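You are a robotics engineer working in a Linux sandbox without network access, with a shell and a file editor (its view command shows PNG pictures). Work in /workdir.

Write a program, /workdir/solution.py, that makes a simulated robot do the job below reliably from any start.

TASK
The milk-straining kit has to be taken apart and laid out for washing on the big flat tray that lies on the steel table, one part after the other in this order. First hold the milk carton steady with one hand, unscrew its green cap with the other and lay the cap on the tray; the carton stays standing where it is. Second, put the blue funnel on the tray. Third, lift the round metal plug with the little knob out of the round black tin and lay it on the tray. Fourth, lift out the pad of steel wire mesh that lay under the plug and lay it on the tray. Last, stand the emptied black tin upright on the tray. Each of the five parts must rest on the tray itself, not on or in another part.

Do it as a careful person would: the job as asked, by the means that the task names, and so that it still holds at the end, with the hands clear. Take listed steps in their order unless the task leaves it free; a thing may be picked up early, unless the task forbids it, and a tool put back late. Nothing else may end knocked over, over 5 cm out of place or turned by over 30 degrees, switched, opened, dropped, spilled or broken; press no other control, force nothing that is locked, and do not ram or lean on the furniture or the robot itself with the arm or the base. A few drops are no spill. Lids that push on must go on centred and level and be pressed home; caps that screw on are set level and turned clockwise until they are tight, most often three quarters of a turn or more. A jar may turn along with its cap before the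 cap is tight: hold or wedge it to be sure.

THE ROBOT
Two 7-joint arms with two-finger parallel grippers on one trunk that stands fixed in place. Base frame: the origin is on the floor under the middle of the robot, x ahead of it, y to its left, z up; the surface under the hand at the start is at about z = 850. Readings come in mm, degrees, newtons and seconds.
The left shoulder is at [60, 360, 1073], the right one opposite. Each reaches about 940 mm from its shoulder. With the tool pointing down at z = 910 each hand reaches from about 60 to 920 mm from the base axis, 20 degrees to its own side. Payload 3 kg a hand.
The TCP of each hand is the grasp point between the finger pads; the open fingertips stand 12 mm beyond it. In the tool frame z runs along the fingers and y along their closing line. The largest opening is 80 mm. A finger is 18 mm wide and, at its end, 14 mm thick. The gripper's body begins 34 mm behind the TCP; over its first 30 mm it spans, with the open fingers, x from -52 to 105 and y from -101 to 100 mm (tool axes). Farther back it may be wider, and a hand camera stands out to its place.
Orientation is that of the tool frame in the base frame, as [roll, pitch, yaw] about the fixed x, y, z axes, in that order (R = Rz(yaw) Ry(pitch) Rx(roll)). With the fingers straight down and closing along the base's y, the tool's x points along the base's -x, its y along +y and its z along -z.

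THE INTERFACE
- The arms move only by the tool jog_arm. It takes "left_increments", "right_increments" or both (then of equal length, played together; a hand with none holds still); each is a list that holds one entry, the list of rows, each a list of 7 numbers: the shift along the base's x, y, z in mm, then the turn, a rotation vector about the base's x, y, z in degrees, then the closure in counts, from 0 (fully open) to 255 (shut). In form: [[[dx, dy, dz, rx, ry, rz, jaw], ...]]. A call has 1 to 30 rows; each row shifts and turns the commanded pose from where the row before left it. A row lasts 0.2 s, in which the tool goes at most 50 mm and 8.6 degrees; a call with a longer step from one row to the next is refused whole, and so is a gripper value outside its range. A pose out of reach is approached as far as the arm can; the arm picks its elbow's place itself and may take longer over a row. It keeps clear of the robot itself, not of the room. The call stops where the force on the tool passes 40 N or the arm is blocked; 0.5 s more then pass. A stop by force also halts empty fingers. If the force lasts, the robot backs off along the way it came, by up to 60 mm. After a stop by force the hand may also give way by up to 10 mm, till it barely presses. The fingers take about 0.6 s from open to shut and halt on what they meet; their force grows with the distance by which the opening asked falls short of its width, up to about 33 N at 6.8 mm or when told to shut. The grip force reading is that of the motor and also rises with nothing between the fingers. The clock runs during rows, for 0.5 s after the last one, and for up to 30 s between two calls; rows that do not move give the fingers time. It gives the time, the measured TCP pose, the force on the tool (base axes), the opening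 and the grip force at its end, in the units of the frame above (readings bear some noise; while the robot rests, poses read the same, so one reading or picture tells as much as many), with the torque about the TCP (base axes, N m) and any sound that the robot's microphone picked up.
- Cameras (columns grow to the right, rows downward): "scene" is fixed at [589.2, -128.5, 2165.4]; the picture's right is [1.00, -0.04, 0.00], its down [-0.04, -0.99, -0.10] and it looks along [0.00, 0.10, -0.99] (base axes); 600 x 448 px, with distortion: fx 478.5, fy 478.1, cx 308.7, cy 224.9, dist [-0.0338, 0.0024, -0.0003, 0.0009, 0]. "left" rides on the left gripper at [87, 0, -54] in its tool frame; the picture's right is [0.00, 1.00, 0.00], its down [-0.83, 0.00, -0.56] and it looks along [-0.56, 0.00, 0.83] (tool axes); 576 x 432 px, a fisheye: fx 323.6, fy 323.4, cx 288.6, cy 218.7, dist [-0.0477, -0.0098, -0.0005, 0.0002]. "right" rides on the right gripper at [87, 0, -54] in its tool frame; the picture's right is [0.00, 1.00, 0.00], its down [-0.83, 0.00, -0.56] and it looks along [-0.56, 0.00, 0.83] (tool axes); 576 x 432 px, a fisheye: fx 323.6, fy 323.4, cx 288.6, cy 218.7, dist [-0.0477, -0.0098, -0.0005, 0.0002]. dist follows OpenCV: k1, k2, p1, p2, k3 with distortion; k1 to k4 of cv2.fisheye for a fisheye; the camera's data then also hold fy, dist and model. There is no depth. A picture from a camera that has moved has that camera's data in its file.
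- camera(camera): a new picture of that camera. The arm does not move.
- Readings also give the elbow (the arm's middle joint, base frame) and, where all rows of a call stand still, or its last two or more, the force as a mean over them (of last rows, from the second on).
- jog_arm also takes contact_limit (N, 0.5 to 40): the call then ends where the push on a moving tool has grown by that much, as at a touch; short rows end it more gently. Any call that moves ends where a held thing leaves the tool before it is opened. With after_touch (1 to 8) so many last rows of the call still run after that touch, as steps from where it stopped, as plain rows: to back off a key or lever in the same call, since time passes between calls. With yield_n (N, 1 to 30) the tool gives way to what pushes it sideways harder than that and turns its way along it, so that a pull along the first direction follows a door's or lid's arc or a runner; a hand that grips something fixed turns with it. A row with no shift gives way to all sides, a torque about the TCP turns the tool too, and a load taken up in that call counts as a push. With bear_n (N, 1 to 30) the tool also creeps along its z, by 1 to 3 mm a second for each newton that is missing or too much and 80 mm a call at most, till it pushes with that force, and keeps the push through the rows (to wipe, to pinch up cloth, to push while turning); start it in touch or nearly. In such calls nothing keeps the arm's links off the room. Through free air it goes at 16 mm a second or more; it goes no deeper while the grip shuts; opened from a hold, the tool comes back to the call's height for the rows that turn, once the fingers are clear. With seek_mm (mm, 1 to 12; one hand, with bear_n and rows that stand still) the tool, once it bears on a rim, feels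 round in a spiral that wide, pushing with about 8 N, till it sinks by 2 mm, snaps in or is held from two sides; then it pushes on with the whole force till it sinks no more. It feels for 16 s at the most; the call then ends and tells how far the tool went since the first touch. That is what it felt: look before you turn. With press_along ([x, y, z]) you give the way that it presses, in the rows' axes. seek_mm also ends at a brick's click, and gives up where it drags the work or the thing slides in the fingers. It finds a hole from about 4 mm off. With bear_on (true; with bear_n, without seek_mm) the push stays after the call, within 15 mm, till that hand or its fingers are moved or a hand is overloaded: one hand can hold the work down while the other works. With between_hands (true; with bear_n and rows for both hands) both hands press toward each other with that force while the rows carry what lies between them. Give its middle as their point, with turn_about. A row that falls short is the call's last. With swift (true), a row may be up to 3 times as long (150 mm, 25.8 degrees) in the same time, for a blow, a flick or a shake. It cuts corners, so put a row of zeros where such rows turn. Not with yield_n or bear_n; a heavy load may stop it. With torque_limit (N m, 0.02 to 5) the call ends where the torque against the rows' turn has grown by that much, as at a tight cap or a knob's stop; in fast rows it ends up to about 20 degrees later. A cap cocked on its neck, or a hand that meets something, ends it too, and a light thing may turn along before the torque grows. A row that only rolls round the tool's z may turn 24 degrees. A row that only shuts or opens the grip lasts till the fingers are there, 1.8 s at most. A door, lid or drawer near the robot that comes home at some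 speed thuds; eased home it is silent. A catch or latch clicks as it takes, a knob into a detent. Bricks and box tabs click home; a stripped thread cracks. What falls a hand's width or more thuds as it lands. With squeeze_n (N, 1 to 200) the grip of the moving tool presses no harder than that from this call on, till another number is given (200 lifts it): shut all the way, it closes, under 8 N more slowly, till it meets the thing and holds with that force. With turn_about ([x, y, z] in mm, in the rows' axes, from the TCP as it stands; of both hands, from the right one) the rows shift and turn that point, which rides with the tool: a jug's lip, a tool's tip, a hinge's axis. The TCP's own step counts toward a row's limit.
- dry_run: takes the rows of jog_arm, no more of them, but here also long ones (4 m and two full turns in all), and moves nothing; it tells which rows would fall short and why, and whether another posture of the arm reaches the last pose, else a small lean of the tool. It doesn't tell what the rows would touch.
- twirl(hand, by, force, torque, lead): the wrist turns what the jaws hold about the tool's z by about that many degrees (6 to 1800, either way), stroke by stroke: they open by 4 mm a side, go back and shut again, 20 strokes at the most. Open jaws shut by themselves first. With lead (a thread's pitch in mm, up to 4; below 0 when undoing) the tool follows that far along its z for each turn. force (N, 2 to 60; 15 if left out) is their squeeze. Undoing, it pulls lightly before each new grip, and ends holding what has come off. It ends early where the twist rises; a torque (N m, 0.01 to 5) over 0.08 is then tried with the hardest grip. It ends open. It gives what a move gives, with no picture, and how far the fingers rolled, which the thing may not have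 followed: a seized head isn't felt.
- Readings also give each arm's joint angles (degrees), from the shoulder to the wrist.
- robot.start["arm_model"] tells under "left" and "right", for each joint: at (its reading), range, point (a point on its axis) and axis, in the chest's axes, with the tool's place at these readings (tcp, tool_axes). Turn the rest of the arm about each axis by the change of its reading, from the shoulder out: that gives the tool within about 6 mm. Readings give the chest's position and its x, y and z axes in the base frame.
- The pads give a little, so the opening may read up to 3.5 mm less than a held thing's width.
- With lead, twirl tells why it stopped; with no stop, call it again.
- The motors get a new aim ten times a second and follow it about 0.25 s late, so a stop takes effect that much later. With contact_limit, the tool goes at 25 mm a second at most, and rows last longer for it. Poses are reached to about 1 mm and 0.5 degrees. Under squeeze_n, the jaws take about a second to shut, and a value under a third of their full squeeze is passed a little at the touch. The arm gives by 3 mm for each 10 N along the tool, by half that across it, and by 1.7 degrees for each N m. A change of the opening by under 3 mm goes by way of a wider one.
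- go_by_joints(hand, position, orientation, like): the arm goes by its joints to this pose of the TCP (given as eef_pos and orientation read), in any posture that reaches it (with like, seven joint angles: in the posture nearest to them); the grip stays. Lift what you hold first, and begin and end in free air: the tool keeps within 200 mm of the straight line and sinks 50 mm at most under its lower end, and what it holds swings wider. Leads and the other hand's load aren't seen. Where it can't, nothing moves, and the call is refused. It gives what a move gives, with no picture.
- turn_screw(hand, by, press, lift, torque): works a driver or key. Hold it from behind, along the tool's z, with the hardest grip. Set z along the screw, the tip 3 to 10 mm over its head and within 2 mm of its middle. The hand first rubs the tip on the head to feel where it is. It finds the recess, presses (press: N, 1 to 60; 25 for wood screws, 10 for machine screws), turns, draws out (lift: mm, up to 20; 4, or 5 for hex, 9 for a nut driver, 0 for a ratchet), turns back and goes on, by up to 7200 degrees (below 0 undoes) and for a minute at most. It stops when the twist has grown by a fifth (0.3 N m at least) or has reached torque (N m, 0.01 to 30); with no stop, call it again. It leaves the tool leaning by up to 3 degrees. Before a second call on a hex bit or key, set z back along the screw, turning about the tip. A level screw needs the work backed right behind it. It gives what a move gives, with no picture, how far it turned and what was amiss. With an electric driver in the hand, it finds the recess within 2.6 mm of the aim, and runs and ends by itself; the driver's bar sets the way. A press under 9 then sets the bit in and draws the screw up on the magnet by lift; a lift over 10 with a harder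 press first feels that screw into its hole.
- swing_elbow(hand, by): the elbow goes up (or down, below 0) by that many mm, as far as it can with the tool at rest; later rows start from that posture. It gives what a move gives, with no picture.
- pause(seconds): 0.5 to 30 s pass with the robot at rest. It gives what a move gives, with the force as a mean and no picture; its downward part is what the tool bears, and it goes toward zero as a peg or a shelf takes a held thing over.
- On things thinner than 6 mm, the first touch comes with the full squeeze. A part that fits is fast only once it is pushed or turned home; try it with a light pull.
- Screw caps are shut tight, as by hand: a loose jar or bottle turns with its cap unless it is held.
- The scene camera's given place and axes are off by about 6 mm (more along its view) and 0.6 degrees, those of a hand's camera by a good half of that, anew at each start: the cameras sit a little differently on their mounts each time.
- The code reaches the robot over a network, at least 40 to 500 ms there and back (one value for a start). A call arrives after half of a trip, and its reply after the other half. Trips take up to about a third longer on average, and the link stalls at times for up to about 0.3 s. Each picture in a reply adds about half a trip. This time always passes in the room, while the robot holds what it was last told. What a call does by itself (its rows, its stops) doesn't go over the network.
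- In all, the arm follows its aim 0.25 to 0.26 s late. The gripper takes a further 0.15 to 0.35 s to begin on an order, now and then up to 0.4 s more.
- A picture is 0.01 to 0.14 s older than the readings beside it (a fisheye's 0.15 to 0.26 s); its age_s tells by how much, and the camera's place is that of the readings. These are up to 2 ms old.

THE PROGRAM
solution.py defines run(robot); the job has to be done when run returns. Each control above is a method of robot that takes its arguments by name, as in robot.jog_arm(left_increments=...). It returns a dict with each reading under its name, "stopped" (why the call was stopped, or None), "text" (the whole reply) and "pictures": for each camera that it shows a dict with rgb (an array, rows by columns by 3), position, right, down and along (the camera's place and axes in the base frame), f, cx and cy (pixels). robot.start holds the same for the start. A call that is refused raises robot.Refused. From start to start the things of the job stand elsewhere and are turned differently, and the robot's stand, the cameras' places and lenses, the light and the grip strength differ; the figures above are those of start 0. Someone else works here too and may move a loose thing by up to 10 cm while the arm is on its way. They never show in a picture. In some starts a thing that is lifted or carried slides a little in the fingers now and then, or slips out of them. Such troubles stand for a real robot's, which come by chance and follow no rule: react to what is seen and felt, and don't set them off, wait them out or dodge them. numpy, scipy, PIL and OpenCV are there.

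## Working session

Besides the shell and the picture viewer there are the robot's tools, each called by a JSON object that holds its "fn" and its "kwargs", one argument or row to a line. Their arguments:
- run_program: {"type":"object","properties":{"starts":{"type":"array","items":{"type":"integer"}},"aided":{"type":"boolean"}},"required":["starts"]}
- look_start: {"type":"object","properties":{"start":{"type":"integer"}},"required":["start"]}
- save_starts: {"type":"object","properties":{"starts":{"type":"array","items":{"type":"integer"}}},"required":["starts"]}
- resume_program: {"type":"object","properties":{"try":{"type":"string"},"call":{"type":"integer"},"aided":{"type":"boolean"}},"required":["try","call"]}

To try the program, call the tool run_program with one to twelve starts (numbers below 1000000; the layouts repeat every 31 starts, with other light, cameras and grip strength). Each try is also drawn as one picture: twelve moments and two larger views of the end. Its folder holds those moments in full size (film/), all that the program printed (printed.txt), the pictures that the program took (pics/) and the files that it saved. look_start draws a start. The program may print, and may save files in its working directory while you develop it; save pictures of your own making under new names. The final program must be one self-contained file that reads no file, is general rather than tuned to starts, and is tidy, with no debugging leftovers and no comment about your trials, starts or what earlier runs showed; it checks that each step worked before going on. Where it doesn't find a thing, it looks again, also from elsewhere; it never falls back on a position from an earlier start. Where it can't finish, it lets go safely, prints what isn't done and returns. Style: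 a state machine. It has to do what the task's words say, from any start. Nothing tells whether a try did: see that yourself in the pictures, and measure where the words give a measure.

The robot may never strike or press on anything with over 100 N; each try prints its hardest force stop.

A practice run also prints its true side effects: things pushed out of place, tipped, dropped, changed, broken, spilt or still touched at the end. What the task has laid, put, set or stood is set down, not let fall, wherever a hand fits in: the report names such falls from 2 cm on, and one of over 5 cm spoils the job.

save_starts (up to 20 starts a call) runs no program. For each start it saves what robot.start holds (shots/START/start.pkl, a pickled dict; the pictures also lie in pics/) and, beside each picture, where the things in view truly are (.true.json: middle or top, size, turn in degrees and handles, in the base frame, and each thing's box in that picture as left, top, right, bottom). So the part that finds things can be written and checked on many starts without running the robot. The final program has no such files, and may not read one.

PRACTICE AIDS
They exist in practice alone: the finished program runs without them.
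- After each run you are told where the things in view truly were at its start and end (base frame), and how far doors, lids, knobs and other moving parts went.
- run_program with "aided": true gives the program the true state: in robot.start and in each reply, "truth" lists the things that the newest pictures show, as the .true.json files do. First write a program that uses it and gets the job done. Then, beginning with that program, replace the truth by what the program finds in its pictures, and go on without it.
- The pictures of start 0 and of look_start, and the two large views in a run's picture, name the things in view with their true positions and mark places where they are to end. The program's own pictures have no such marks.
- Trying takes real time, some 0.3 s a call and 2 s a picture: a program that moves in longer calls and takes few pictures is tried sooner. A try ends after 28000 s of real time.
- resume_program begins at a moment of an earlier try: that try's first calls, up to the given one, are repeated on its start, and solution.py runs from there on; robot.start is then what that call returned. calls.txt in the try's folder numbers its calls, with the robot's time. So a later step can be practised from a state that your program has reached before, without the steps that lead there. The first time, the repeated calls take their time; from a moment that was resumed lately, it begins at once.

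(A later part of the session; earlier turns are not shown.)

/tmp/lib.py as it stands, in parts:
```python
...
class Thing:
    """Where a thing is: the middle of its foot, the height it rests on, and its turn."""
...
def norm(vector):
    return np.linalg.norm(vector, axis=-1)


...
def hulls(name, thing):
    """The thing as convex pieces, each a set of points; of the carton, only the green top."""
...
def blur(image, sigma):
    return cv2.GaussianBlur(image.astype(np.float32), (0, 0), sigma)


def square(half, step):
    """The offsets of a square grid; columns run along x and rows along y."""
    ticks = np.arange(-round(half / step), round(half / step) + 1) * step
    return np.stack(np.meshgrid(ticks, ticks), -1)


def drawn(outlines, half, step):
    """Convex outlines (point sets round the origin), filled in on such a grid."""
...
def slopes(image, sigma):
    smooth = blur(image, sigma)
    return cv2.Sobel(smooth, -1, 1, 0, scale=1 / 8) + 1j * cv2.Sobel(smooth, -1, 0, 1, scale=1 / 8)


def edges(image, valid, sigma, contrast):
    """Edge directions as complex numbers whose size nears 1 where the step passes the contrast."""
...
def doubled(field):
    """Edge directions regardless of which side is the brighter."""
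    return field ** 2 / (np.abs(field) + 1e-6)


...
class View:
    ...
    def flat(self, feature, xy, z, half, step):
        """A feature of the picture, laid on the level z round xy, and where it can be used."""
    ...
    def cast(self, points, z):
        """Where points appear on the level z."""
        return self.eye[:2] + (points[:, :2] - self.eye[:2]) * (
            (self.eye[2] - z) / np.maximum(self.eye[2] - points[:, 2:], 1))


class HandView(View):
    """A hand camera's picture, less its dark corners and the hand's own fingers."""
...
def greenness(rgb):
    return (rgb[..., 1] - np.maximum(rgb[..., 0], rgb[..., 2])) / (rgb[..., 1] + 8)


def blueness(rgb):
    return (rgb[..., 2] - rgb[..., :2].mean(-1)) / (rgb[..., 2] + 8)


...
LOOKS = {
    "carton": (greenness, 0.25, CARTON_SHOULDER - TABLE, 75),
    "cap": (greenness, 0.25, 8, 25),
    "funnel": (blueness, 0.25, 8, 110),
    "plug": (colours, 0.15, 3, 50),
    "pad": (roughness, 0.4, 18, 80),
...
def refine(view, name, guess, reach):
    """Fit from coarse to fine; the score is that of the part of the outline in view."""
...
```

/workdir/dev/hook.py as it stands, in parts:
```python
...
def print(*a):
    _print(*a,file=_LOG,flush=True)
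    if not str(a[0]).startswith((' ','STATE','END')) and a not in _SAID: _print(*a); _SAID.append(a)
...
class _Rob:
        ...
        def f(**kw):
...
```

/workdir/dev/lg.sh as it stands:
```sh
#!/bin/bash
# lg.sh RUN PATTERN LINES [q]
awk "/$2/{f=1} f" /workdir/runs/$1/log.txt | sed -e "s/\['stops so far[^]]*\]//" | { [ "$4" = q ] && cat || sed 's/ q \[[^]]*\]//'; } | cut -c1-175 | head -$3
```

{"fn": "run_program", "kwargs": {
  "starts": [36,32,35,34,30,38,26,43,44,45],
  "aided": true
}}

```text
start 36: the program ran to its end; ended at 319 s after 137 calls; force stops 0; side effects: none; picture: runs/024_start36/film.png
truly, at the start (base frame, mm): long life milk carton middle [349.0, -191.0, 951.0], turned -169.0 degrees; funnel middle [486.0, -318.0, 912.0], turned -92.0 degrees; baking tray middle [930.0, -229.0, 860.0], turned 91.0 degrees; plug middle [420.0, 150.0, 902.0], turned -90.0 degrees; steel scourer middle [420.0, 150.0, 871.0], turned -90.0 degrees; cake tin middle [420.0, 150.0, 887.0], turned -90.0 degrees; lid middle [349.0, -191.0, 1051.0], turned -169.0 degrees
truly, at the end (base frame, mm): long life milk carton middle [349.0, -191.0, 951.0], turned -169.0 degrees; funnel middle [486.0, -318.0, 912.0], turned -92.0 degrees; baking tray middle [930.0, -229.0, 860.0], turned 91.0 degrees; plug middle [420.0, 150.0, 902.0], turned -90.0 degrees; steel scourer middle [420.0, 150.0, 871.0], turned -90.0 degrees; cake tin middle [420.0, 150.0, 887.0], turned -90.0 degrees; deep steel basin middle [506.0, -592.0, 889.0], turned -90.0 degrees; lid middle [376.0, -518.0, 857.0], turned -176.0 degrees
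place (cap): the part slipped from the right hand
FELL cap [375.0, -517.0, 857.0] yaw -175.0 tilt 8
grasp (cap): the fingers met something over the cap
Not laid on the tray: cap, funnel, plug, pad, tin

start 32: the program ran to its end; ended at 136 s after 61 calls; force stops 0; side effects: none; picture: runs/024_start32/film.png
truly, at the start (base frame, mm): long life milk carton middle [413.0, -45.0, 951.0], turned -152.0 degrees; funnel middle [378.0, -234.0, 912.0], turned -110.0 degrees; baking tray middle [804.0, -208.0, 860.0], turned -3.0 degrees; plug middle [420.0, 150.0, 902.0], turned -90.0 degrees; steel scourer middle [420.0, 150.0, 871.0], turned -90.0 degrees; cake tin middle [420.0, 150.0, 887.0], turned -90.0 degrees; lid middle [413.0, -45.0, 1051.0], turned -152.0 degrees; pastry brush middle [670.0, 300.0, 855.0], turned -78.0 degrees
truly, at the end (base frame, mm): long life milk carton middle [413.0, -45.0, 951.0], turned -152.0 degrees; funnel middle [378.0, -234.0, 912.0], turned -110.0 degrees; baking tray middle [804.0, -208.0, 860.0], turned -3.0 degrees; plug middle [420.0, 150.0, 902.0], turned -90.0 degrees; steel scourer middle [420.0, 150.0, 871.0], turned -90.0 degrees; cake tin middle [420.0, 150.0, 887.0], turned -90.0 degrees; deep steel basin middle [502.0, -589.0, 889.0], turned -90.0 degrees
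place (cap): the part slipped from the right hand
FELL cap [439.0, -133.0, 864.0] yaw -16.0 tilt 90
pick (cap): the cap was not where it had been
hover (cap): neither hand can bring the cap to the tray
Not laid on the tray: cap, funnel, plug, pad, tin

start 35: the program ran to its end; ended at 311 s after 132 calls; force stops 0; side effects: sink drain1 plug was dropped, not set down; plug was let fall 8 cm into its place; picture: runs/024_start35/film.png
truly, at the start (base frame, mm): long life milk carton middle [347.0, -96.0, 951.0], turned 0.0 degrees; funnel middle [341.0, -235.0, 912.0], turned 45.0 degrees; baking tray middle [750.0, -60.0, 860.0], turned -90.0 degrees; plug middle [370.0, 200.0, 902.0], turned -90.0 degrees; steel scourer middle [370.0, 200.0, 871.0], turned -90.0 degrees; cake tin middle [370.0, 200.0, 887.0], turned -90.0 degrees; lid middle [347.0, -96.0, 1051.0], turned 0.0 degrees; pastry brush middle [620.0, 350.0, 855.0], turned -78.0 degrees
truly, at the end (base frame, mm): long life milk carton middle [347.0, -97.0, 952.0], turned -1.0 degrees; funnel middle [814.0, -210.0, 916.0], turned 46.0 degrees; baking tray middle [750.0, -60.0, 860.0], turned -90.0 degrees; plug middle [568.0, 165.0, 879.0], turned -102.0 degrees; steel scourer middle [369.0, 199.0, 871.0], turned -90.0 degrees; cake tin middle [370.0, 200.0, 887.0], turned -90.0 degrees; deep steel basin middle [452.0, -540.0, 889.0], turned -90.0 degrees
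place (cap): the part slipped from the right hand
FELL cap [596.0, -310.0, 859.0] yaw -10.0 tilt 0
pick (cap): the cap was not where it had been
place (funnel): the part slipped from the right hand
FELL funnel [340.0, -234.0, 912.0] yaw 42.0 tilt 0
place (plug): the part slipped from the left hand
FELL plug [568.0, 165.0, 879.0] yaw -102.0 tilt 21
pick (plug): the plug was not where it had been
hover (plug): neither hand can bring the plug to the tray
Not laid on the tray: plug, pad, tin

start 34: the program ran to its end; ended at 705 s after 281 calls; force stops 0; side effects: cake tin was dropped, not set down; picture: runs/024_start34/film.png
truly, at the start (base frame, mm): long life milk carton middle [318.0, -73.0, 951.0], turned 19.0 degrees; funnel middle [337.0, -244.0, 912.0], turned -109.0 degrees; baking tray middle [848.0, -47.0, 860.0], turned -10.0 degrees; plug middle [370.0, 250.0, 902.0], turned -90.0 degrees; steel scourer middle [370.0, 250.0, 871.0], turned -90.0 degrees; cake tin middle [370.0, 250.0, 887.0], turned -90.0 degrees; lid middle [318.0, -73.0, 1051.0], turned 19.0 degrees; deep steel basin middle [452.0, -490.0, 889.0], turned -90.0 degrees
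truly, at the end (base frame, mm): long life milk carton middle [318.0, -72.0, 951.0], turned 19.0 degrees; funnel middle [670.0, -113.0, 916.0], turned -114.0 degrees; baking tray middle [848.0, -47.0, 860.0], turned -10.0 degrees; plug middle [772.0, 89.0, 867.0], turned 78.0 degrees; steel scourer middle [661.0, 93.0, 871.0], turned 144.0 degrees; cake tin middle [461.0, 330.0, 887.0], turned -91.0 degrees; deep steel basin middle [452.0, -490.0, 889.0], turned -90.0 degrees
place (cap): the part slipped from the right hand
FELL cap [569.0, -311.0, 855.0] yaw -154.0 tilt 0
pick (cap): the cap was not where it had been
place (funnel): the part slipped from the left hand
FELL funnel [595.0, -134.0, 924.0] yaw -115.0 tilt 7
pick (funnel): the funnel was not where it had been
grasp (funnel): the part slipped from the right hand
FELL funnel [603.0, -130.0, 924.0] yaw -114.0 tilt 7
place (plug): the part slipped from the left hand
FELL plug [380.0, 241.0, 902.0] yaw -86.0 tilt 0
pick (plug): the plug was not where it had been
place (pad): the part slipped from the left hand
FELL pad [418.0, 214.0, 871.0] yaw -115.0 tilt 0
pick (pad): the pad was not where it had been
FELL pad [543.0, 115.0, 877.0] yaw -174.0 tilt 157
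hover (tin): the tin has moved
place (tin): the part slipped from the right hand
FELL tin [422.0, 241.0, 887.0] yaw -91.0 tilt 0
pick (tin): the tin was not where it had been
Not laid on the tray: tin

start 30: the program ran to its end; ended at 332 s after 139 calls; force stops 0; side effects: none; picture: runs/024_start30/film.png
truly, at the start (base frame, mm): long life milk carton middle [467.0, -35.0, 951.0], turned -31.0 degrees; funnel middle [439.0, -267.0, 912.0], turned 148.0 degrees; baking tray middle [750.0, -110.0, 860.0], turned -90.0 degrees; plug middle [370.0, 150.0, 902.0], turned -90.0 degrees; steel scourer middle [370.0, 150.0, 871.0], turned -90.0 degrees; cake tin middle [370.0, 150.0, 887.0], turned -90.0 degrees; lid middle [467.0, -35.0, 1051.0], turned -31.0 degrees; pastry brush middle [620.0, 300.0, 855.0], turned -78.0 degrees
truly, at the end (base frame, mm): long life milk carton middle [467.0, -35.0, 951.0], turned -31.0 degrees; funnel middle [817.0, -275.0, 916.0], turned 142.0 degrees; baking tray middle [750.0, -110.0, 860.0], turned -90.0 degrees; plug middle [370.0, 149.0, 902.0], turned -95.0 degrees; steel scourer middle [369.0, 149.0, 871.0], turned -90.0 degrees; cake tin middle [370.0, 150.0, 887.0], turned -90.0 degrees; deep steel basin middle [452.0, -590.0, 889.0], turned -90.0 degrees
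place (cap): the part slipped from the left hand
FELL cap [525.0, 92.0, 855.0] yaw -45.0 tilt 0
place (funnel): the part slipped from the right hand
FELL funnel [441.0, -298.0, 912.0] yaw 151.0 tilt 0
pick (funnel): the funnel was not where it had been
grasp (plug): the part slipped from the left hand
FELL plug [370.0, 149.0, 902.0] yaw -95.0 tilt 0
pick (plug): the plug was not where it had been
Not laid on the tray: plug, pad, tin

start 38: the program ran to its end; ended at 633 s after 246 calls; force stops 0; side effects: none; picture: runs/024_start38/film.png
truly, at the start (base frame, mm): long life milk carton middle [462.0, 36.0, 951.0], turned 160.0 degrees; funnel middle [362.0, -173.0, 912.0], turned 13.0 degrees; baking tray middle [916.0, -54.0, 860.0], turned 172.0 degrees; plug middle [370.0, 250.0, 902.0], turned -90.0 degrees; steel scourer middle [370.0, 250.0, 871.0], turned -90.0 degrees; cake tin middle [370.0, 250.0, 887.0], turned -90.0 degrees; lid middle [462.0, 36.0, 1051.0], turned 160.0 degrees; pastry brush middle [620.0, 400.0, 855.0], turned -78.0 degrees
truly, at the end (base frame, mm): long life milk carton middle [462.0, 36.0, 951.0], turned 160.0 degrees; funnel middle [693.0, -130.0, 916.0], turned 9.0 degrees; baking tray middle [916.0, -54.0, 860.0], turned 172.0 degrees; plug middle [700.0, 106.0, 867.0], turned -70.0 degrees; steel scourer middle [759.0, 17.0, 871.0], turned -32.0 degrees; cake tin middle [905.0, -131.0, 891.0], turned -79.0 degrees; deep steel basin middle [452.0, -490.0, 889.0], turned -90.0 degrees
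place (cap): the part slipped from the left hand
FELL cap [714.0, 273.0, 855.0] yaw 35.0 tilt 180
pick (cap): the cap was not where it had been
hover (funnel): the funnel has moved
place (funnel): the part slipped from the right hand
FELL funnel [488.0, -121.0, 912.0] yaw 4.0 tilt 0
pick (funnel): the funnel was not where it had been
place (plug): the part slipped from the left hand
FELL plug [563.0, 165.0, 863.0] yaw -91.0 tilt 0
pick (plug): the plug was not where it had been
grasp (plug): the part slipped from the left hand
FELL plug [562.0, 165.0, 863.0] yaw -84.0 tilt 0
place (pad): the part slipped from the left hand
FELL pad [579.0, 109.0, 867.0] yaw -94.0 tilt 0
pick (pad): the pad was not where it had been
place (tin): the part slipped from the right hand
FELL tin [370.0, 245.0, 887.0] yaw -93.0 tilt 0
pick (tin): the tin was not where it had been
FELL tin [373.0, 210.0, 887.0] yaw -61.0 tilt 0
All five parts lie on the tray.

start 26: the program ran to its end; ended at 468 s after 212 calls; force stops 1, the hardest at 40 N; side effects: none; picture: runs/024_start26/film.png
truly, at the start (base frame, mm): long life milk carton middle [361.0, 68.0, 951.0], turned 39.0 degrees; funnel middle [401.0, -183.0, 912.0], turned 68.0 degrees; baking tray middle [823.0, -21.0, 860.0], turned 1.0 degrees; plug middle [370.0, 250.0, 902.0], turned -90.0 degrees; steel scourer middle [370.0, 250.0, 871.0], turned -90.0 degrees; cake tin middle [370.0, 250.0, 887.0], turned -90.0 degrees; lid middle [361.0, 68.0, 1051.0], turned 39.0 degrees; pastry brush middle [620.0, 400.0, 855.0], turned -78.0 degrees
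truly, at the end (base frame, mm): long life milk carton middle [361.0, 68.0, 951.0], turned 39.0 degrees; funnel middle [647.0, -103.0, 916.0], turned 63.0 degrees; baking tray middle [823.0, -21.0, 860.0], turned 1.0 degrees; plug middle [784.0, 95.0, 867.0], turned -61.0 degrees; steel scourer middle [642.0, 66.0, 871.0], turned -40.0 degrees; cake tin middle [884.0, -77.0, 891.0], turned -74.0 degrees; deep steel basin middle [452.0, -490.0, 889.0], turned -90.0 degrees
place (cap): the part slipped from the right hand
FELL cap [609.0, 32.0, 859.0] yaw -138.0 tilt 0
pick (cap): the cap was not where it had been
place (funnel): the part slipped from the right hand
FELL funnel [414.0, -176.0, 912.0] yaw 67.0 tilt 0
pick (funnel): the funnel was not where it had been
place (plug): the part slipped from the left hand
FELL plug [369.0, 248.0, 902.0] yaw -91.0 tilt 0
pick (plug): the plug was not where it had been
place (pad): the part slipped from the left hand
FELL pad [579.0, 100.0, 871.0] yaw -113.0 tilt 0
place (tin): the part slipped from the right hand
FELL tin [371.0, 256.0, 887.0] yaw -87.0 tilt 0
pick (tin): the tin was not where it had been
All five parts lie on the tray.

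start 43: the program ran to its end; ended at 212 s after 93 calls; force stops 0; side effects: funnel was dropped, not set down; picture: runs/024_start43/film.png
truly, at the start (base frame, mm): long life milk carton middle [532.0, 97.0, 951.0], turned -82.0 degrees; funnel middle [311.0, -266.0, 912.0], turned -16.0 degrees; baking tray middle [912.0, -59.0, 860.0], turned 98.0 degrees; plug middle [370.0, 250.0, 902.0], turned -90.0 degrees; steel scourer middle [370.0, 250.0, 871.0], turned -90.0 degrees; cake tin middle [370.0, 250.0, 887.0], turned -90.0 degrees; lid middle [532.0, 97.0, 1051.0], turned -82.0 degrees; pastry brush middle [620.0, 400.0, 855.0], turned -78.0 degrees
truly, at the end (base frame, mm): long life milk carton middle [532.0, 97.0, 951.0], turned -82.0 degrees; funnel middle [871.0, 72.0, 916.0], turned 5.0 degrees; baking tray middle [912.0, -59.0, 860.0], turned 98.0 degrees; plug middle [370.0, 250.0, 902.0], turned -90.0 degrees; steel scourer middle [370.0, 250.0, 871.0], turned -90.0 degrees; cake tin middle [370.0, 250.0, 887.0], turned -90.0 degrees; deep steel basin middle [452.0, -490.0, 889.0], turned -90.0 degrees
place (cap): the part slipped from the left hand
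FELL cap [569.0, 310.0, 855.0] yaw 102.0 tilt 0
place (funnel): the part slipped from the left hand
FELL funnel [871.0, 72.0, 916.0] yaw 5.0 tilt 0
pick (funnel): the funnel was not where it had been
hover (funnel): neither hand can bring the funnel to the tray
Not laid on the tray: funnel, plug, pad, tin

start 44: the program ran to its end; ended at 467 s after 224 calls; force stops 1, the hardest at 40 N; side effects: none; picture: runs/024_start44/film.png
truly, at the start (base frame, mm): long life milk carton middle [328.0, 17.0, 951.0], turned -177.0 degrees; funnel middle [393.0, -201.0, 912.0], turned 112.0 degrees; baking tray middle [800.0, -10.0, 860.0], turned -90.0 degrees; plug middle [420.0, 250.0, 902.0], turned -90.0 degrees; steel scourer middle [420.0, 250.0, 871.0], turned -90.0 degrees; cake tin middle [420.0, 250.0, 887.0], turned -90.0 degrees; lid middle [328.0, 17.0, 1051.0], turned -177.0 degrees; pastry brush middle [670.0, 400.0, 855.0], turned -78.0 degrees; deep steel basin middle [502.0, -490.0, 889.0], turned -90.0 degrees
truly, at the end (base frame, mm): long life milk carton middle [328.0, 17.0, 951.0], turned -177.0 degrees; funnel middle [804.0, -165.0, 916.0], turned 118.0 degrees; baking tray middle [800.0, -10.0, 860.0], turned -90.0 degrees; plug middle [664.0, 97.0, 867.0], turned -93.0 degrees; steel scourer middle [690.0, -35.0, 871.0], turned 159.0 degrees; cake tin middle [828.0, 139.0, 891.0], turned -171.0 degrees; deep steel basin middle [502.0, -490.0, 889.0], turned -90.0 degrees
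place (cap): the part slipped from the right hand
FELL cap [359.0, -122.0, 855.0] yaw 3.0 tilt 0
place (funnel): the part slipped from the right hand
FELL funnel [430.0, -200.0, 912.0] yaw 111.0 tilt 0
pick (funnel): the funnel was not where it had been
place (plug): the part slipped from the left hand
FELL plug [564.0, 155.0, 863.0] yaw -85.0 tilt 0
pick (plug): the plug was not where it had been
grasp (pad): the pad is no longer in the hand
place (pad): the part slipped from the left hand
FELL pad [506.0, 89.0, 867.0] yaw 160.0 tilt 180
place (tin): the part slipped from the left hand
FELL tin [429.0, 249.0, 887.0] yaw -85.0 tilt 0
pick (tin): the tin was not where it had been
hover (tin): the tin has moved
All five parts lie on the tray.

start 45: the program ran to its end; ended at 304 s after 126 calls; force stops 0; side effects: sink drain1 plug was dropped, not set down; plug was let fall 8 cm into its place; picture: runs/024_start45/film.png
truly, at the start (base frame, mm): long life milk carton middle [523.0, 14.0, 951.0], turned 158.0 degrees; funnel middle [461.0, -213.0, 912.0], turned 63.0 degrees; baking tray middle [800.0, -60.0, 860.0], turned -90.0 degrees; plug middle [420.0, 200.0, 902.0], turned -90.0 degrees; steel scourer middle [420.0, 200.0, 871.0], turned -90.0 degrees; cake tin middle [420.0, 200.0, 887.0], turned -90.0 degrees; lid middle [523.0, 14.0, 1051.0], turned 158.0 degrees; pastry brush middle [670.0, 350.0, 855.0], turned -78.0 degrees
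truly, at the end (base frame, mm): long life milk carton middle [523.0, 15.0, 951.0], turned 159.0 degrees; funnel middle [826.0, -235.0, 916.0], turned 65.0 degrees; baking tray middle [800.0, -60.0, 860.0], turned -90.0 degrees; plug middle [621.0, 222.0, 883.0], turned -84.0 degrees; steel scourer middle [418.0, 197.0, 871.0], turned -90.0 degrees; cake tin middle [420.0, 200.0, 887.0], turned -90.0 degrees; deep steel basin middle [502.0, -540.0, 889.0], turned -90.0 degrees
place (cap): the part slipped from the right hand
FELL cap [656.0, -138.0, 859.0] yaw -56.0 tilt 0
place (funnel): the part slipped from the right hand
FELL funnel [442.0, -214.0, 912.0] yaw 64.0 tilt 0
pick (funnel): the funnel was not where it had been
place (plug): the part slipped from the left hand
FELL plug [621.0, 222.0, 883.0] yaw -84.0 tilt 0
pick (plug): the plug was not where it had been
hover (plug): neither hand can bring the plug to the tray
Not laid on the tray: plug, pad, tin
```

```bash
cd /workdir; dev/lg.sh 024_start30 "STATE grasp plug" 70
```

```text
STATE grasp plug cpu 16
  96 t=228.4 jog5 l [369.7 149.5 953.8] F [ 0.8 -0.9  0.9] w 49.9 0.0  
  97 t=231.4 jog12 l [370.  149.2 911.5] F [-0.6 -0.6 -0.2] w 49.9 0.1  
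  98 t=233.2 jog1 l [370.  149.1 911.5] F [-0.1  0.7 -0.4] w 19.8 27.8  
  99 t=235.2 jog4 l [371.  148.9 936.7] F [-0.4  0.3  0.5] w 0.0 18.8 stopped in row 4 (left hand): the held thing left the tool; the commanded pose is now the  
grasp (plug): the part slipped from the left hand
STATE recover plug cpu 16
  100 t=235.9 jog1 l [371.  148.9 936.8] F [-0.2  0.4  0. ] w 0.0 19.5  
  101 t=237.3 jog1 l [371.  148.9 936.8] F [ 0.1 -0.4 -0.1] w 49.9 0.0  
  102 t=238.9 jog5 l [371.5 149.6 997.4] F [-0.5 -0.7  0.1] w 49.9 0.1  
STATE pick plug cpu 16
  103 t=242.4 jog10 l [ 426.   111.8 1121.7] F [ 0.3 -0.4 -0.9] w 79.9 0.1  
FELL plug [370.0, 149.0, 902.0] yaw -95.0 tilt 0
       fit tin 0.75 seen 1.00 z 850 err [2.8 0.9]
     see tin 0.75 seen 1.00 [372.8 150.9] z 850 yaw 0.0  err [2.8 0.9] 
       fit plug 0.39 seen 1.00 z 889 err [124.8 -80.3]
       fit plug 0.34 seen 1.00 z 889 err [118.  -78.2]
       fit plug 0.42 seen 1.00 z 850 err [142.9 -80.2]
       fit plug 0.37 seen 1.00 z 850 err [139.7 -62.4]
     see plug 0.42 seen 1.00 [512.9  68.8] z 850 yaw 0.0  err [142.9 -80.2] 
pick (plug): the plug was not where it had been
STATE recover plug cpu 17
STATE pick plug cpu 17
  105 t=245.9 jog8 l [ 569.3   33.2 1121.9] F [ 0.6 -0.1  0.4] w 79.9 0.1  
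       fit carton 0.53 seen 1.00 z 850 err [-1.9 -3.3]
     see carton 0.53 seen 1.00 [465.1 -38.3] z 850 yaw -32.0  err [-1.9 -3.3] -1.0
       fit tin 0.41 seen 0.41 z 850 err [ 7.9 -2.5]
       fit plug 0.24 seen 1.00 z 850 err [216.5   0.6]
       fit plug 0.34 seen 1.00 z 850 err [ 159.9 -142. ]
     see plug 0.34 seen 1.00 [529.9   7. ] z 850 yaw -10.0 tipped err [ 159.9 -142. ] 
       fit plug 0.24 seen 1.00 z 850 err [216.5   0.6]
       fit plug 0.34 seen 1.00 z 850 err [ 159.9 -142. ]
     see plug 0.34 seen 1.00 [529.9   7. ] z 850 yaw -10.0 tipped err [ 159.9 -142. ] 
  107 t=248.3 jog6 l [ 567.    32.8 1202.1] F [ 0.4 -0.3 -0.1] w 79.9 0.1  
       fit plug 0.30 seen 1.00 z 850 err [-168.9 -340.3]
       fit plug 0.40 seen 1.00 z 850 err [-106.6 -306.9]
       fit plug 0.41 seen 1.00 z 850 err [  51.3 -278.5]
       fit plug 0.27 seen 1.00 z 850 err [  67.3 -297.1]
       fit plug 0.41 seen 1.00 z 850 err [  52.  -278.7]
       fit plug 0.37 seen 1.00 z 850 err [ 105.5 -295.1]
       fit plug 0.21 seen 0.80 z 850 err [ 364.3 -410.9]
       fit plug 0.26 seen 1.00 z 850 err [ 378.3 -395.5]
       fit plug 0.36 seen 1.00 z 850 err [ 458.  -406.7]
       fit plug 0.51 seen 1.00 z 850 err [ 454.9 -399.5]
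       fit plug 0.20 seen 0.96 z 850 err [-168.2 -197.5]
       fit plug 0.40 seen 1.00 z 850 err [-106.8 -306.4]
       fit plug 0.56 seen 1.00 z 850 err [  57.6 -263.3]
       fit plug 0.59 seen 1.00 z 850 err [  59.1 -262.5]
       fit plug 0.56 seen 1.00 z 850 err [  57.6 -263.4]
       fit plug 0.52 seen 1.00 z 850 err [  62.4 -250.4]
       fit plug 0.18 seen 1.00 z 850 err [ 224.3 -152.5]
       fit plug 0.19 seen 1.00 z 850 err [ 207.6 -169.2]
       fit plug 0.12 seen 1.00 z 850 err [ 396.4 -306. ]
       fit plug 0.09 seen 1.00 z 850 err [ 511.9 -186.8]
       fit plug 0.28 seen 0.79 z 850 err [ -99.5 -124.9]
       fit plug 0.27 seen 1.00 z 850 err [-107.9 -172.5]
       fit plug 0.32 seen 0.80 z 850 err [  0.1 -64.8]
       fit plug 0.37 seen 0.98 z 850 err [ 12.8 -70.1]
       fit plug 0.32 seen 1.00 z 850 err [ 159.6 -145.4]
       fit plug 0.47 seen 1.00 z 850 err [ 162.6 -144.8]
       fit plug 0.24 seen 1.00 z 850 err [224.3  -0.1]
       fit plug 0.30 seen 1.00 z 850 err [222.5   4.1]
       fit plug 0.17 seen 1.00 z 850 err [353.9  -0.4]
       fit plug 0.38 seen 0.53 z 850 err [507.1   4.6]
       fit plug 0.40 seen 0.59 z 850 err [33.6 -5.9]
       fit plug 0.28 seen 0.98 z 850 err [57.9 52.1]
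       fit plug 0.24 seen 1.00 z 850 err [224.1  -0.1]
       fit plug 0.29 seen 1.00 z 850 err [222.8   5.2]
       fit plug 0.29 seen 1.00 z 850 err [266.2  84.8]
       fit plug 0.48 seen 1.00 z 850 err [251.4 118.7]
```

```bash
cd /workdir; dev/lg.sh 024_start34 "STATE pick tin" 400 | grep -v "^       fit" | head -120
```

```text
STATE pick tin cpu 39
  217 t=555.4 jog22 l [ 380.9  519.6 1301.2] F [ 0.3 -0.3 -0.7] w 79.6 0.1  
  218 t=561.1 jog23 r [ 432.6  236.7 1122. ] F [ 0.7 -0.2  0.6] w 80.0 0.0  
     see tin 0.73 seen 0.99 [372.3 249.9] z 850 yaw 0.0  err [ 2.3 -0.1] 
STATE hover tin cpu 40
  220 t=565.4 jog11 r [351.9 152.2 965.3] F [-0.1 -0.1 -0.3] w 80.0 0.0  
     see tin 0.39 seen 0.40 [366.4 248.9] z 850 yaw 0.0  err [-3.6 -1.1] 
hover (tin): the tin has moved
STATE recover tin cpu 41
  222 t=567.9 jog5 r [ 351.7  151.5 1025.2] F [-0.2  0.7 -0.5] w 80.0 0.0  
STATE pick tin cpu 41
  223 t=571.3 jog9 r [ 436.4  236.5 1121.7] F [ 0.4 -0.6  0. ] w 80.0 0.0  
     see tin 0.73 seen 0.96 [371.8 249.9] z 850 yaw 0.0  err [ 1.8 -0.1] 
STATE hover tin cpu 41
  225 t=575.7 jog11 r [326.9 159.9 964.4] F [-1.4 -0.6 -0.3] w 80.0 0.0  
     see tin 0.48 seen 0.40 [369.3 249.4] z 850 yaw 0.0  err [-0.7 -0.6] 
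STATE grasp tin cpu 42
  227 t=578.3 jog5 r [326.  161.6 955.1] F [ 0.3 -0.9 -0.8] w 43.9 0.1  
  228 t=582.4 jog16 r [325.8 160.2 897.6] F [-0.2 -0.4  0.2] w 43.9 0.0  
   TRUTH moved tin [370.0, 250.0, 887.0] -> [364.0, 250.0, 888.0] yaw -87.0 tilt 0
  229 t=584.1 jog1 r [326.  160.1 898. ] F [ 0.  -0.8 -0.1] w 3.2 34.5  
  230 t=586.0 jog4 r [325.2 159.6 922.4] F [-0.9  0.2 -3.7] w 3.2 34.1  
STATE place tin cpu 42
  232 t=590.5 jog1 r [457.2 135.7 994.6] F [ 0.  -0.5  0.2] w 0.0 26.9 DROP: the held thing left the tool 
place (tin): the part slipped from the right hand
STATE recover tin cpu 42
  233 t=591.7 jog1 r [457.2 135.7 994.5] F [-0.7  1.2 -0.9] w 0.0 26.7  
  234 t=593.5 jog1 r [457.2 135.7 994.6] F [-0.6  0.8  0.2] w 43.7 0.0  
  235 t=595.3 jog4 r [ 456.7  135.6 1054.4] F [-0.3  0.1 -0.7] w 43.7 0.0  
STATE pick tin cpu 42
  236 t=598.7 jog9 r [ 569.2  175.3 1121.5] F [ 0.4 -0.1  0.2] w 79.7 0.1  
FELL tin [422.0, 241.0, 887.0] yaw -91.0 tilt 0
     see tin 0.72 seen 0.57 [420.7 241.7] z 850 yaw 0.0  err [-1.3  0.7] 
pick (tin): the tin was not where it had been
STATE recover tin cpu 43
STATE pick tin cpu 43
  238 t=602.3 jog7 r [ 467.1  194.2 1122. ] F [ 1.2 -1.3 -0.1] w 79.7 0.0  
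     see tin 0.79 seen 0.99 [421.4 238.8] z 850 yaw 0.0  err [-0.6 -2.2] 
STATE hover tin cpu 44
   TRUTH moved tin [422.0, 241.0, 887.0] -> [461.0, 330.0, 887.0] yaw -91.0 tilt 0
  240 t=606.6 jog11 r [349.  169.2 965.5] F [ 0.5  0.1 -0.5] w 79.7 0.0  
     see tin none
hover (tin): the tin has moved
STATE recover tin cpu 44
  242 t=609.2 jog5 r [ 349.4  169.5 1025.3] F [-0.4 -0.4  0.3] w 79.7 0.1  
STATE pick tin cpu 44
  243 t=612.6 jog9 r [ 467.3  191.6 1122.1] F [-0.3 -0.3  1.1] w 79.7 0.0  
     see tin 0.44 seen 0.44 [452.9 320.9] z 850 yaw 0.0  err [-8.1 -9.1] 
pick (tin): the tin was not where it had been
STATE recover tin cpu 45
STATE pick tin cpu 45
  245 t=616.2 jog7 r [ 486.9  286.5 1108.6] F [ 0.8 -0.8  0.2] w 79.7 0.0  
     see tin 0.79 seen 0.67 [457.5 324.7] z 850 yaw 0.0  err [-3.5 -5.3] 
STATE hover tin cpu 46
  247 t=620.7 jog12 r [387.5 253.6 965.3] F [-0.6 -0.7  0.3] w 79.7 0.0  
     see tin none
hover (tin): the tin has moved
STATE recover tin cpu 46
  249 t=623.2 jog5 r [ 386.5  254.3 1025.6] F [ 0.4  0.7 -0.1] w 79.7 0.0  
STATE pick tin cpu 46
  250 t=627.1 jog11 r [ 491.3  289.9 1109. ] F [-0.7 -0.6 -0.1] w 79.7 0.0  
     see tin 0.79 seen 0.67 [457.9 325.4] z 850 yaw 0.0  err [-3.1 -4.6] 
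STATE hover tin cpu 47
  252 t=631.6 jog12 r [408.3 239.  965. ] F [ 0.9 -0.1  0. ] w 79.7 0.1  
     see tin 0.12 seen 0.31 [414.6 214.8] z 850 yaw 0.0  err [ -46.4 -115.2] 
hover (tin): the tin has moved
STATE recover tin cpu 48
  254 t=634.2 jog5 r [ 407.7  238.8 1025.8] F [ 0.4 -0.4  0.9] w 79.7 0.1  
STATE pick tin cpu 48
  255 t=638.0 jog11 r [ 492.   290.3 1109.2] F [-0.4  0.4 -0.4] w 79.7 0.0  
     see tin 0.79 seen 0.67 [457.8 325.7] z 850 yaw 0.0  err [-3.2 -4.3] 
STATE hover tin cpu 48
  257 t=643.0 jog14 r [432.2 229.7 965.1] F [ 1.1 -0.4  0.6] w 79.7 0.1  
     see tin none
hover (tin): the tin has moved
STATE recover tin cpu 49
  259 t=645.3 jog4 r [ 432.2  229.3 1025.1] F [0.3 0.  0.1] w 79.7 0.1  
STATE pick tin cpu 49
  260 t=649.3 jog12 r [ 491.7  291.9 1110. ] F [ 0.   0.8 -0.1] w 79.7 0.0  
     see tin 0.80 seen 0.67 [458.  325.9] z 850 yaw 0.0  err [-3.  -4.1] 
STATE hover tin cpu 50
  262 t=655.4 jog15 r [458.5 225.6 964.6] F [-0.8 -0.1  0.9] w 79.7 0.1  
     see tin none
hover (tin): the tin has moved
STATE recover tin cpu 51
  264 t=657.8 jog4 r [ 458.3  226.  1024.4] F [ 0.1 -0.2  0.2] w 79.7 0.0  
STATE pick tin cpu 51
  265 t=662.8 jog14 r [ 491.9  291.4 1110.1] F [0.5 0.  0.3] w 79.7 0.1  
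     see tin 0.80 seen 0.67 [458.  326.1] z 850 yaw 0.0  err [-3.  -3.9] 
STATE hover tin cpu 52
  267 t=669.3 jog17 r [483.9 228.9 965.4] F [-0.3  0.2 -0.1] w 79.7 0.1  
     see tin none
hover (tin): the tin has moved
STATE recover tin cpu 54
  269 t=671.9 jog5 r [ 483.3  229.2 1025.3] F [ 0.2 -0.3  0.3] w 79.7 0.1  
STATE pick tin cpu 54
  270 t=679.9 jog29 r [ 392.3  326.3 1121.4] F [-0.5 -0.3  0. ] w 79.7 0.1  
     see tin 0.73 seen 0.65 [455.8 326.5] z 850 yaw 0.0  err [-5.2 -3.5] 
STATE hover tin cpu 55
  272 t=684.2 jog11 r [429.5 230.2 965.2] F [0.4 1.  0. ] w 79.7 0.1  
     see tin 0.08 seen 0.41 [333.2 205.8] z 850 yaw 0.0  err [-127.8 -124.2] 
hover (tin): the tin has moved
STATE recover tin cpu 56
  274 t=686.8 jog5 r [ 429.1  229.8 1024.9] F [-0.2  0.6 -0.2] w 79.7 0.0  
STATE pick tin cpu 56
  275 t=690.4 jog10 r [ 391.1  326.5 1121.9] F [ 0.1 -0.3 -0.3] w 79.7 0.0  
     see tin 0.73 seen 0.61 [455.6 326.6] z 850 yaw 0.0  err [-5.4 -3.4] 
STATE hover tin cpu 57
  277 t=695.1 jog13 r [404.6 239.9 965.5] F [ 0.4  0.4 -0.2] w 79.7 0.0  
     see tin none
hover (tin): the tin has moved
STATE recover tin cpu 57
  279 t=697.7 jog5 r [ 404.5  240.1 1025.7] F [-0.2  1.   0. ] w 79.7 0.1  
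STATE give_up tin cpu 57
  280 t=699.4 jog4 r [ 404.6  240.1 1075.4] F [ 0.3  0.  -1.3] w 79.7 0.0  
  281 t=705.2 jog24 r [ 379.8 -521.1 1299.6] F [ 0.  -0.1 -0.5] w 79.7 0.0  
Not laid on the tray: tin
END {'cap', 'funnel', 'pad', 'plug'}
```

```bash
cd /workdir; ls runs/*/v*.pkl | wc -l; cat dev/t_plug.py | head -40; cat > dev/mk_plug.py <<'E'
import sys,pickle,glob,time; sys.path[:0]=['/workdir/dev','/tmp']
import lib as S, numpy as np
from multiprocessing import Pool
def load(f):
    d=pickle.load(open(f,'rb'))
    return d,S.HandView(d['pic'],d['hiding'],d['gains'],np.zeros(3) if d['error'] is None else d['error'],d['opening'])
def work(f):
    try: d,v=load(f)
    except Exception as e: return []
    T=d['truth']; out=[]
    if 'plug' not in T: return []
    t=T['plug']; xy=np.array(t['centre'][:2],float); z=t['centre'][2]-13.3; tipped=t['tilt']>90
    if np.linalg.norm(xy-v.eye[:2])<330 and v.eye[2]>z+80:
        g=S.Thing(xy,(854 if z>851.5 else 850) if tipped else z,tipped=tipped)
        fit=S.refine(v,'plug',g,12)
        if fit.thing: out.append((f,True,fit.score,fit.seen,fit.thing.xy,fit.thing.z,fit.thing.yaw,tipped,t['tilt'],np.linalg.norm(fit.thing.xy-xy)))
    if v.eye[2]>1150 and hash(f.split('/')[-2]+f[-12:])%3==0:
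        got=[]
        for off in S.square(300,150).reshape(-1,2):
            for tp in (False,True):
                fit=S.refine(v,'plug',S.Thing(v.eye[:2]+off,tipped=tp),85)
                if fit.thing and fit.score>0.38 and np.linalg.norm(fit.thing.xy-xy)>60 and all(np.linalg.norm(fit.thing.xy-a)>10 or b!=tp for a,b in got):
                    got.append((fit.thing.xy,tp)); out.append((f,False,fit.score,fit.seen,fit.thing.xy,fit.thing.z,fit.thing.yaw,tp,0,0))
    return out
if __name__=='__main__':
    fs=sorted(glob.glob('/workdir/runs/01[1-9]*/v*.pkl')+glob.glob('/workdir/runs/02*/v*.pkl'))
    fs=[f for f in fs if any(k in f for k in('plug','_pad','_tin','None'))]
    print(len(fs),flush=True)
    with Pool(2) as p: R=sum(p.map(work,fs,8),[])
    pickle.dump(R,open('/workdir/dev/plugs.pkl','wb')); print(sum(r[1] for r in R),len(R))
E
export OMP_NUM_THREADS=1; time timeout 560 python3 dev/mk_plug.py
```

```text
2029
import sys,glob; sys.path[:0]=['/tmp','/workdir/dev']
from ov import *
from lib import *
from multiprocessing import Pool
def one(f):
    try: d=load(f)
    except Exception as e: return []
    v=d['view']; out=[]
    for name in ('plug','pad'):
        t=d['truth'].get(name)
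        if not t or t['tilt']>10: continue
        xy=np.array(t['centre'][:2]); z=t['centre'][2]-(13 if name=='plug' else 17)
        if z>895: continue
        if name=='pad' and 'plug' in d['truth'] and norm(xy-d['truth']['plug']['centre'][:2])<30: continue
        if norm(xy-v.eye[:2])>450: continue
        try:
            a=refine(v,'plug',Thing(xy,z),15); b=refine(v,'pad',Thing(xy,z),15)
        except Exception as e: continue
        if a.seen<0.7: continue
        r,valid=v.flat(roughness,xy,z+(5 if name=='plug' else 25),26,1)
        m=(norm(square(26,1))<26)&valid
        if m.sum()<100: continue
        out.append((name,norm(np.r_[xy,z]-v.eye),a.score,b.score,np.percentile(r[m],25),np.median(r[m]),f,z))
    return out
if __name__=='__main__':
    fs=sorted(glob.glob('runs/021_*/v*.pkl')+glob.glob('runs/014_*/v*.pkl'))
    R=sum(Pool(8).map(one,fs),[])
    pickle.dump(R,open('/tmp/R.pkl','wb'))
    for lo,hi in ((0,260),(260,420),(420,900)):
        for name in ('plug','pad'):
            A=np.array([r[2:6] for r in R if r[0]==name and lo<r[1]<=hi])
            print(lo,hi,name,len(A)); 
            for i,l in enumerate(('plugfit','padfit','r25','r50')): print('    ',l,np.round(np.percentile(A[:,i],[0,5,25,50,75,95,100]),2))
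1003
495 1503
real	2m33.886s
user	4m21.804s
sys	0m32.376s
```

```bash
cd /workdir; cat > dev/m_plug.py <<'E'
import sys,pickle; sys.path[:0]=['/workdir/dev','/tmp']
import lib as S, numpy as np, cv2
from mk_plug import load
R=pickle.load(open('dev/plugs.pkl','rb')); rng=np.random.default_rng(0)
def tile(r):
    d,v=load(r[0]); rgb,valid=v.flat(np.asarray,r[4],r[5]+3,55,1.0)
    im=np.clip(rgb*(0.6+0.4*valid[...,None])*1.3,0,255).astype(np.uint8)[::-1,:,::-1].copy()
    cv2.putText(im,f"{r[2]:.2f}{'T'*r[7]} {v.eye[2]-r[5]:.0f}",(1,11),0,0.38,(0,255,255),1); return im
P=[r for r in R if r[1]]; N=sorted([r for r in R if not r[1]],key=lambda r:-r[2])
print(np.percentile([r[2] for r in P if r[3]>.7],[0,2,5,10,25,50,75]), sum(r[7] for r in P), len([r for r in N if not r[7]]))
P=[r for r in P if r[3]>.7]
sel=[P[i] for i in rng.choice(len(P),30,replace=False)]+[r for r in P if r[7]][:6]
sel+=[P[0]]*(36-len(sel))
U=[r for r in N if not r[7]]; Tp=[r for r in N if r[7]]
sel+=U[:240:10]+Tp[:480:20]
T=[tile(r) for r in sel]
cv2.imwrite('view/plugs.png',np.vstack([np.hstack(T[i:i+12]) for i in range(0,len(T)//12*12,12)]))
E
python3 dev/m_plug.py
```

```text
[0.02534102 0.14151052 0.35229442 0.44504213 0.55530038 0.63280022
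 0.7494764 ] 16 230
```

View /workdir/view/plugs.png

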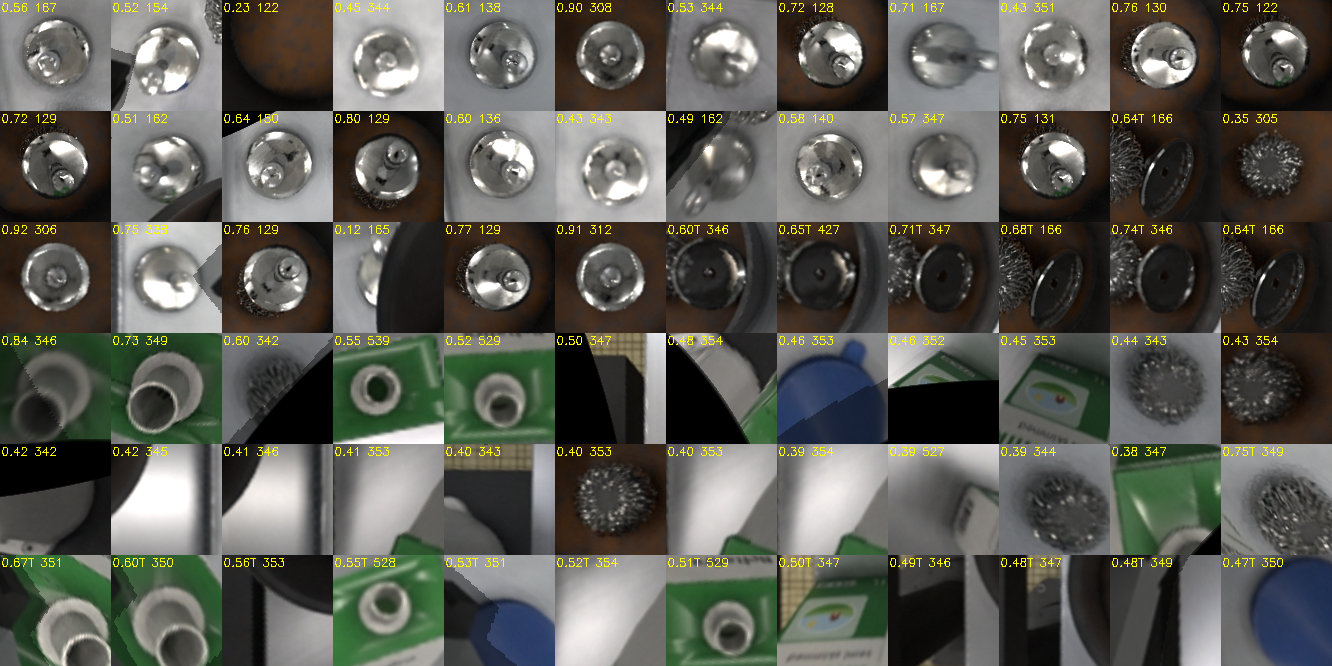

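```bash
cd /workdir; cat > dev/f_plug.py <<'E'
import sys,pickle; sys.path[:0]=['/workdir/dev','/tmp']
import lib as S, numpy as np, cv2
from lib import *
from mk_plug import load
R=pickle.load(open('dev/plugs.pkl','rb'))
def feats(r):
    d,view=load(r[0]); guess=Thing(r[4],r[5],r[6],tipped=r[7]); name='plug'
    feature, contrast, height, size = LOOKS[name]
    level = hulls(name, guess)[..., 2].max() / 2 + guess.z / 2 if guess.tipped else guess.z + height
    step = max(norm(np.r_[guess.xy, level] - view.eye) / 330, size / 45, 0.9)
    field, usable = edges(*view.flat(feature, guess.xy, level, size, step), 1.3, contrast)
    outlines = [view.cast(piece, level) - guess.xy for piece in hulls(name, guess)]
    im=drawn(outlines, size, step); kernel = slopes(im, 0.8)
    match=(doubled(field)*np.conj(doubled(kernel))).real; w=np.abs(kernel)
    sec=((np.angle(kernel)+np.pi)/(np.pi/6)).astype(int).ravel()%12
    tot=np.bincount(sec,w.ravel(),12); us=np.bincount(sec,(w*usable).ravel(),12); sc=np.bincount(sec,match.ravel(),12)/np.maximum(us,1e-9)
    ok=us>0.5*tot; sc=np.sort(sc[ok]) if ok.sum()>2 else np.zeros(4)
    inner=(blur(im,3/step)>0.97)&usable
    if inner.sum()<20: return None
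    rough=view.flat(roughness,guess.xy,level,size,step)[0][inner]
    rgb=view.flat(np.asarray,guess.xy,level,size,step)[0]
    outer=(blur(im,6/step)>0.03)&usable
    col=np.maximum(greenness(rgb),blueness(rgb))
    pad=refine(view,'pad',Thing(guess.xy,min(guess.z,854)),12).score
    T=d['truth']; kind='true' if r[1] else 'pad' if 'pad' in T and norm(view.cast(np.array([T['pad']['centre']],float),level)[0]-r[4])<45 else 'other'
    if r[1] and (r[9]>8 or r[2]<0.3): kind='stale'
    return dict(f=r[0],kind=kind,tipped=r[7],s=r[2],seen=r[3],low=sc[:len(sc)//2].mean(),med=np.median(sc),q=np.percentile(sc,25),rough=np.median(rough),r25=np.percentile(rough,25),col=(col[outer]>0.2).mean(),pad=pad,dist=norm(np.r_[guess.xy, level] - view.eye),z=r[5])
F=[f for f in map(feats,R) if f]; pickle.dump(F,open('dev/plugf.pkl','wb'))
E
python3 dev/f_plug.py; python3 - <<'E'
import pickle,numpy as np
F=pickle.load(open('/workdir/dev/plugf.pkl','rb'))
np.set_printoptions(precision=2,suppress=True,linewidth=160)
for tp in (False,True):
  for kind in ('true','pad','other'):
    G=[f for f in F if f['kind']==kind and f['tipped']==tp and (f['seen']>0.6 or kind!='true')]
    print(kind,tp,len(G))
    for k in ('s','low','q','rough','r25','col','pad'): print('   ',k.ljust(6),np.percentile([g[k] for g in G],[0,2,10,25,50,75,90,98,100]))
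E
```

```text
true False 405
    s      [0.31 0.42 0.5  0.57 0.64 0.76 0.9  0.92 0.92]
    low    [0.08 0.18 0.34 0.41 0.52 0.69 0.87 0.89 0.9 ]
    q      [0.07 0.22 0.37 0.46 0.56 0.71 0.88 0.9  0.92]
    rough  [-2.96 -2.91 -2.84 -2.77 -2.62 -2.5  -2.4  -2.17 -1.75]
    r25    [-3.19 -3.17 -3.13 -3.08 -2.95 -2.85 -2.76 -2.38 -2.01]
    col    [0.   0.   0.   0.   0.   0.   0.   0.01 0.02]
    pad    [0.24 0.27 0.32 0.36 0.52 0.63 0.71 0.76 0.87]
pad False 29
    s      [0.39 0.39 0.39 0.4  0.43 0.49 0.56 0.58 0.6 ]
    low    [0.02 0.07 0.14 0.17 0.25 0.41 0.65 0.69 0.71]
    q      [0.03 0.05 0.15 0.2  0.28 0.46 0.66 0.7  0.73]
    rough  [-2.42 -2.41 -2.16 -2.08 -2.01 -1.85 -1.63 -1.49 -1.46]
    r25    [-2.78 -2.68 -2.43 -2.32 -2.26 -2.1  -1.94 -1.74 -1.71]
    col    [0. 0. 0. 0. 0. 0. 0. 0. 0.]
    pad    [0.   0.22 0.45 0.55 0.66 0.74 0.78 0.82 0.83]
other False 201
    s      [0.38 0.38 0.39 0.4  0.42 0.49 0.6  0.76 0.84]
    low    [-0.04  0.01  0.07  0.15  0.2   0.3   0.5   0.64  0.81]
    q      [-0.02 -0.    0.08  0.17  0.26  0.38  0.59  0.69  0.85]
    rough  [-3.43 -3.43 -3.41 -3.31 -2.65 -2.17 -1.82 -1.62 -1.37]
    r25    [-3.44 -3.44 -3.43 -3.35 -3.02 -2.49 -2.07 -1.82 -1.66]
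    col    [0.   0.   0.   0.   0.01 0.22 0.61 0.79 0.82]
    pad    [0.   0.   0.14 0.23 0.33 0.48 0.58 0.69 0.8 ]
true True 7
    s      [0.67 0.67 0.68 0.7  0.72 0.74 0.75 0.76 0.76]
    low    [0.54 0.54 0.54 0.58 0.62 0.63 0.65 0.66 0.66]
    q      [0.6  0.6  0.61 0.63 0.65 0.68 0.7  0.71 0.71]
    rough  [-2.82 -2.82 -2.81 -2.79 -2.79 -2.75 -2.71 -2.68 -2.67]
    r25    [-2.98 -2.98 -2.97 -2.96 -2.96 -2.95 -2.94 -2.93 -2.93]
    col    [0. 0. 0. 0. 0. 0. 0. 0. 0.]
    pad    [0.56 0.56 0.58 0.6  0.6  0.63 0.67 0.69 0.7 ]
pad True 40
    s      [0.38 0.38 0.41 0.44 0.49 0.64 0.7  0.73 0.75]
    low    [0.13 0.17 0.24 0.29 0.43 0.59 0.67 0.69 0.71]
    q      [0.14 0.17 0.28 0.32 0.46 0.63 0.68 0.71 0.72]
    rough  [-2.44 -2.37 -2.23 -2.08 -1.98 -1.84 -1.76 -1.59 -1.44]
    r25    [-2.66 -2.66 -2.47 -2.36 -2.23 -2.1  -1.99 -1.82 -1.65]
    col    [0.   0.   0.   0.   0.   0.   0.   0.   0.01]
    pad    [0.4  0.43 0.46 0.58 0.74 0.8  0.82 0.83 0.83]
other True 738
    s      [0.38 0.38 0.39 0.41 0.44 0.48 0.54 0.65 0.74]
    low    [-0.26 -0.19 -0.12 -0.02  0.08  0.2   0.36  0.62  0.74]
    q      [-0.36 -0.22 -0.07  0.01  0.12  0.27  0.41  0.67  0.75]
    rough  [-3.43 -3.41 -3.32 -3.15 -2.54 -2.17 -1.96 -1.45 -0.95]
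    r25    [-3.47 -3.43 -3.36 -3.25 -2.89 -2.5  -2.24 -1.67 -1.03]
    col    [0.   0.   0.   0.   0.   0.19 0.53 0.82 0.92]
    pad    [0.   0.08 0.16 0.21 0.27 0.37 0.45 0.61 0.8 ]
```

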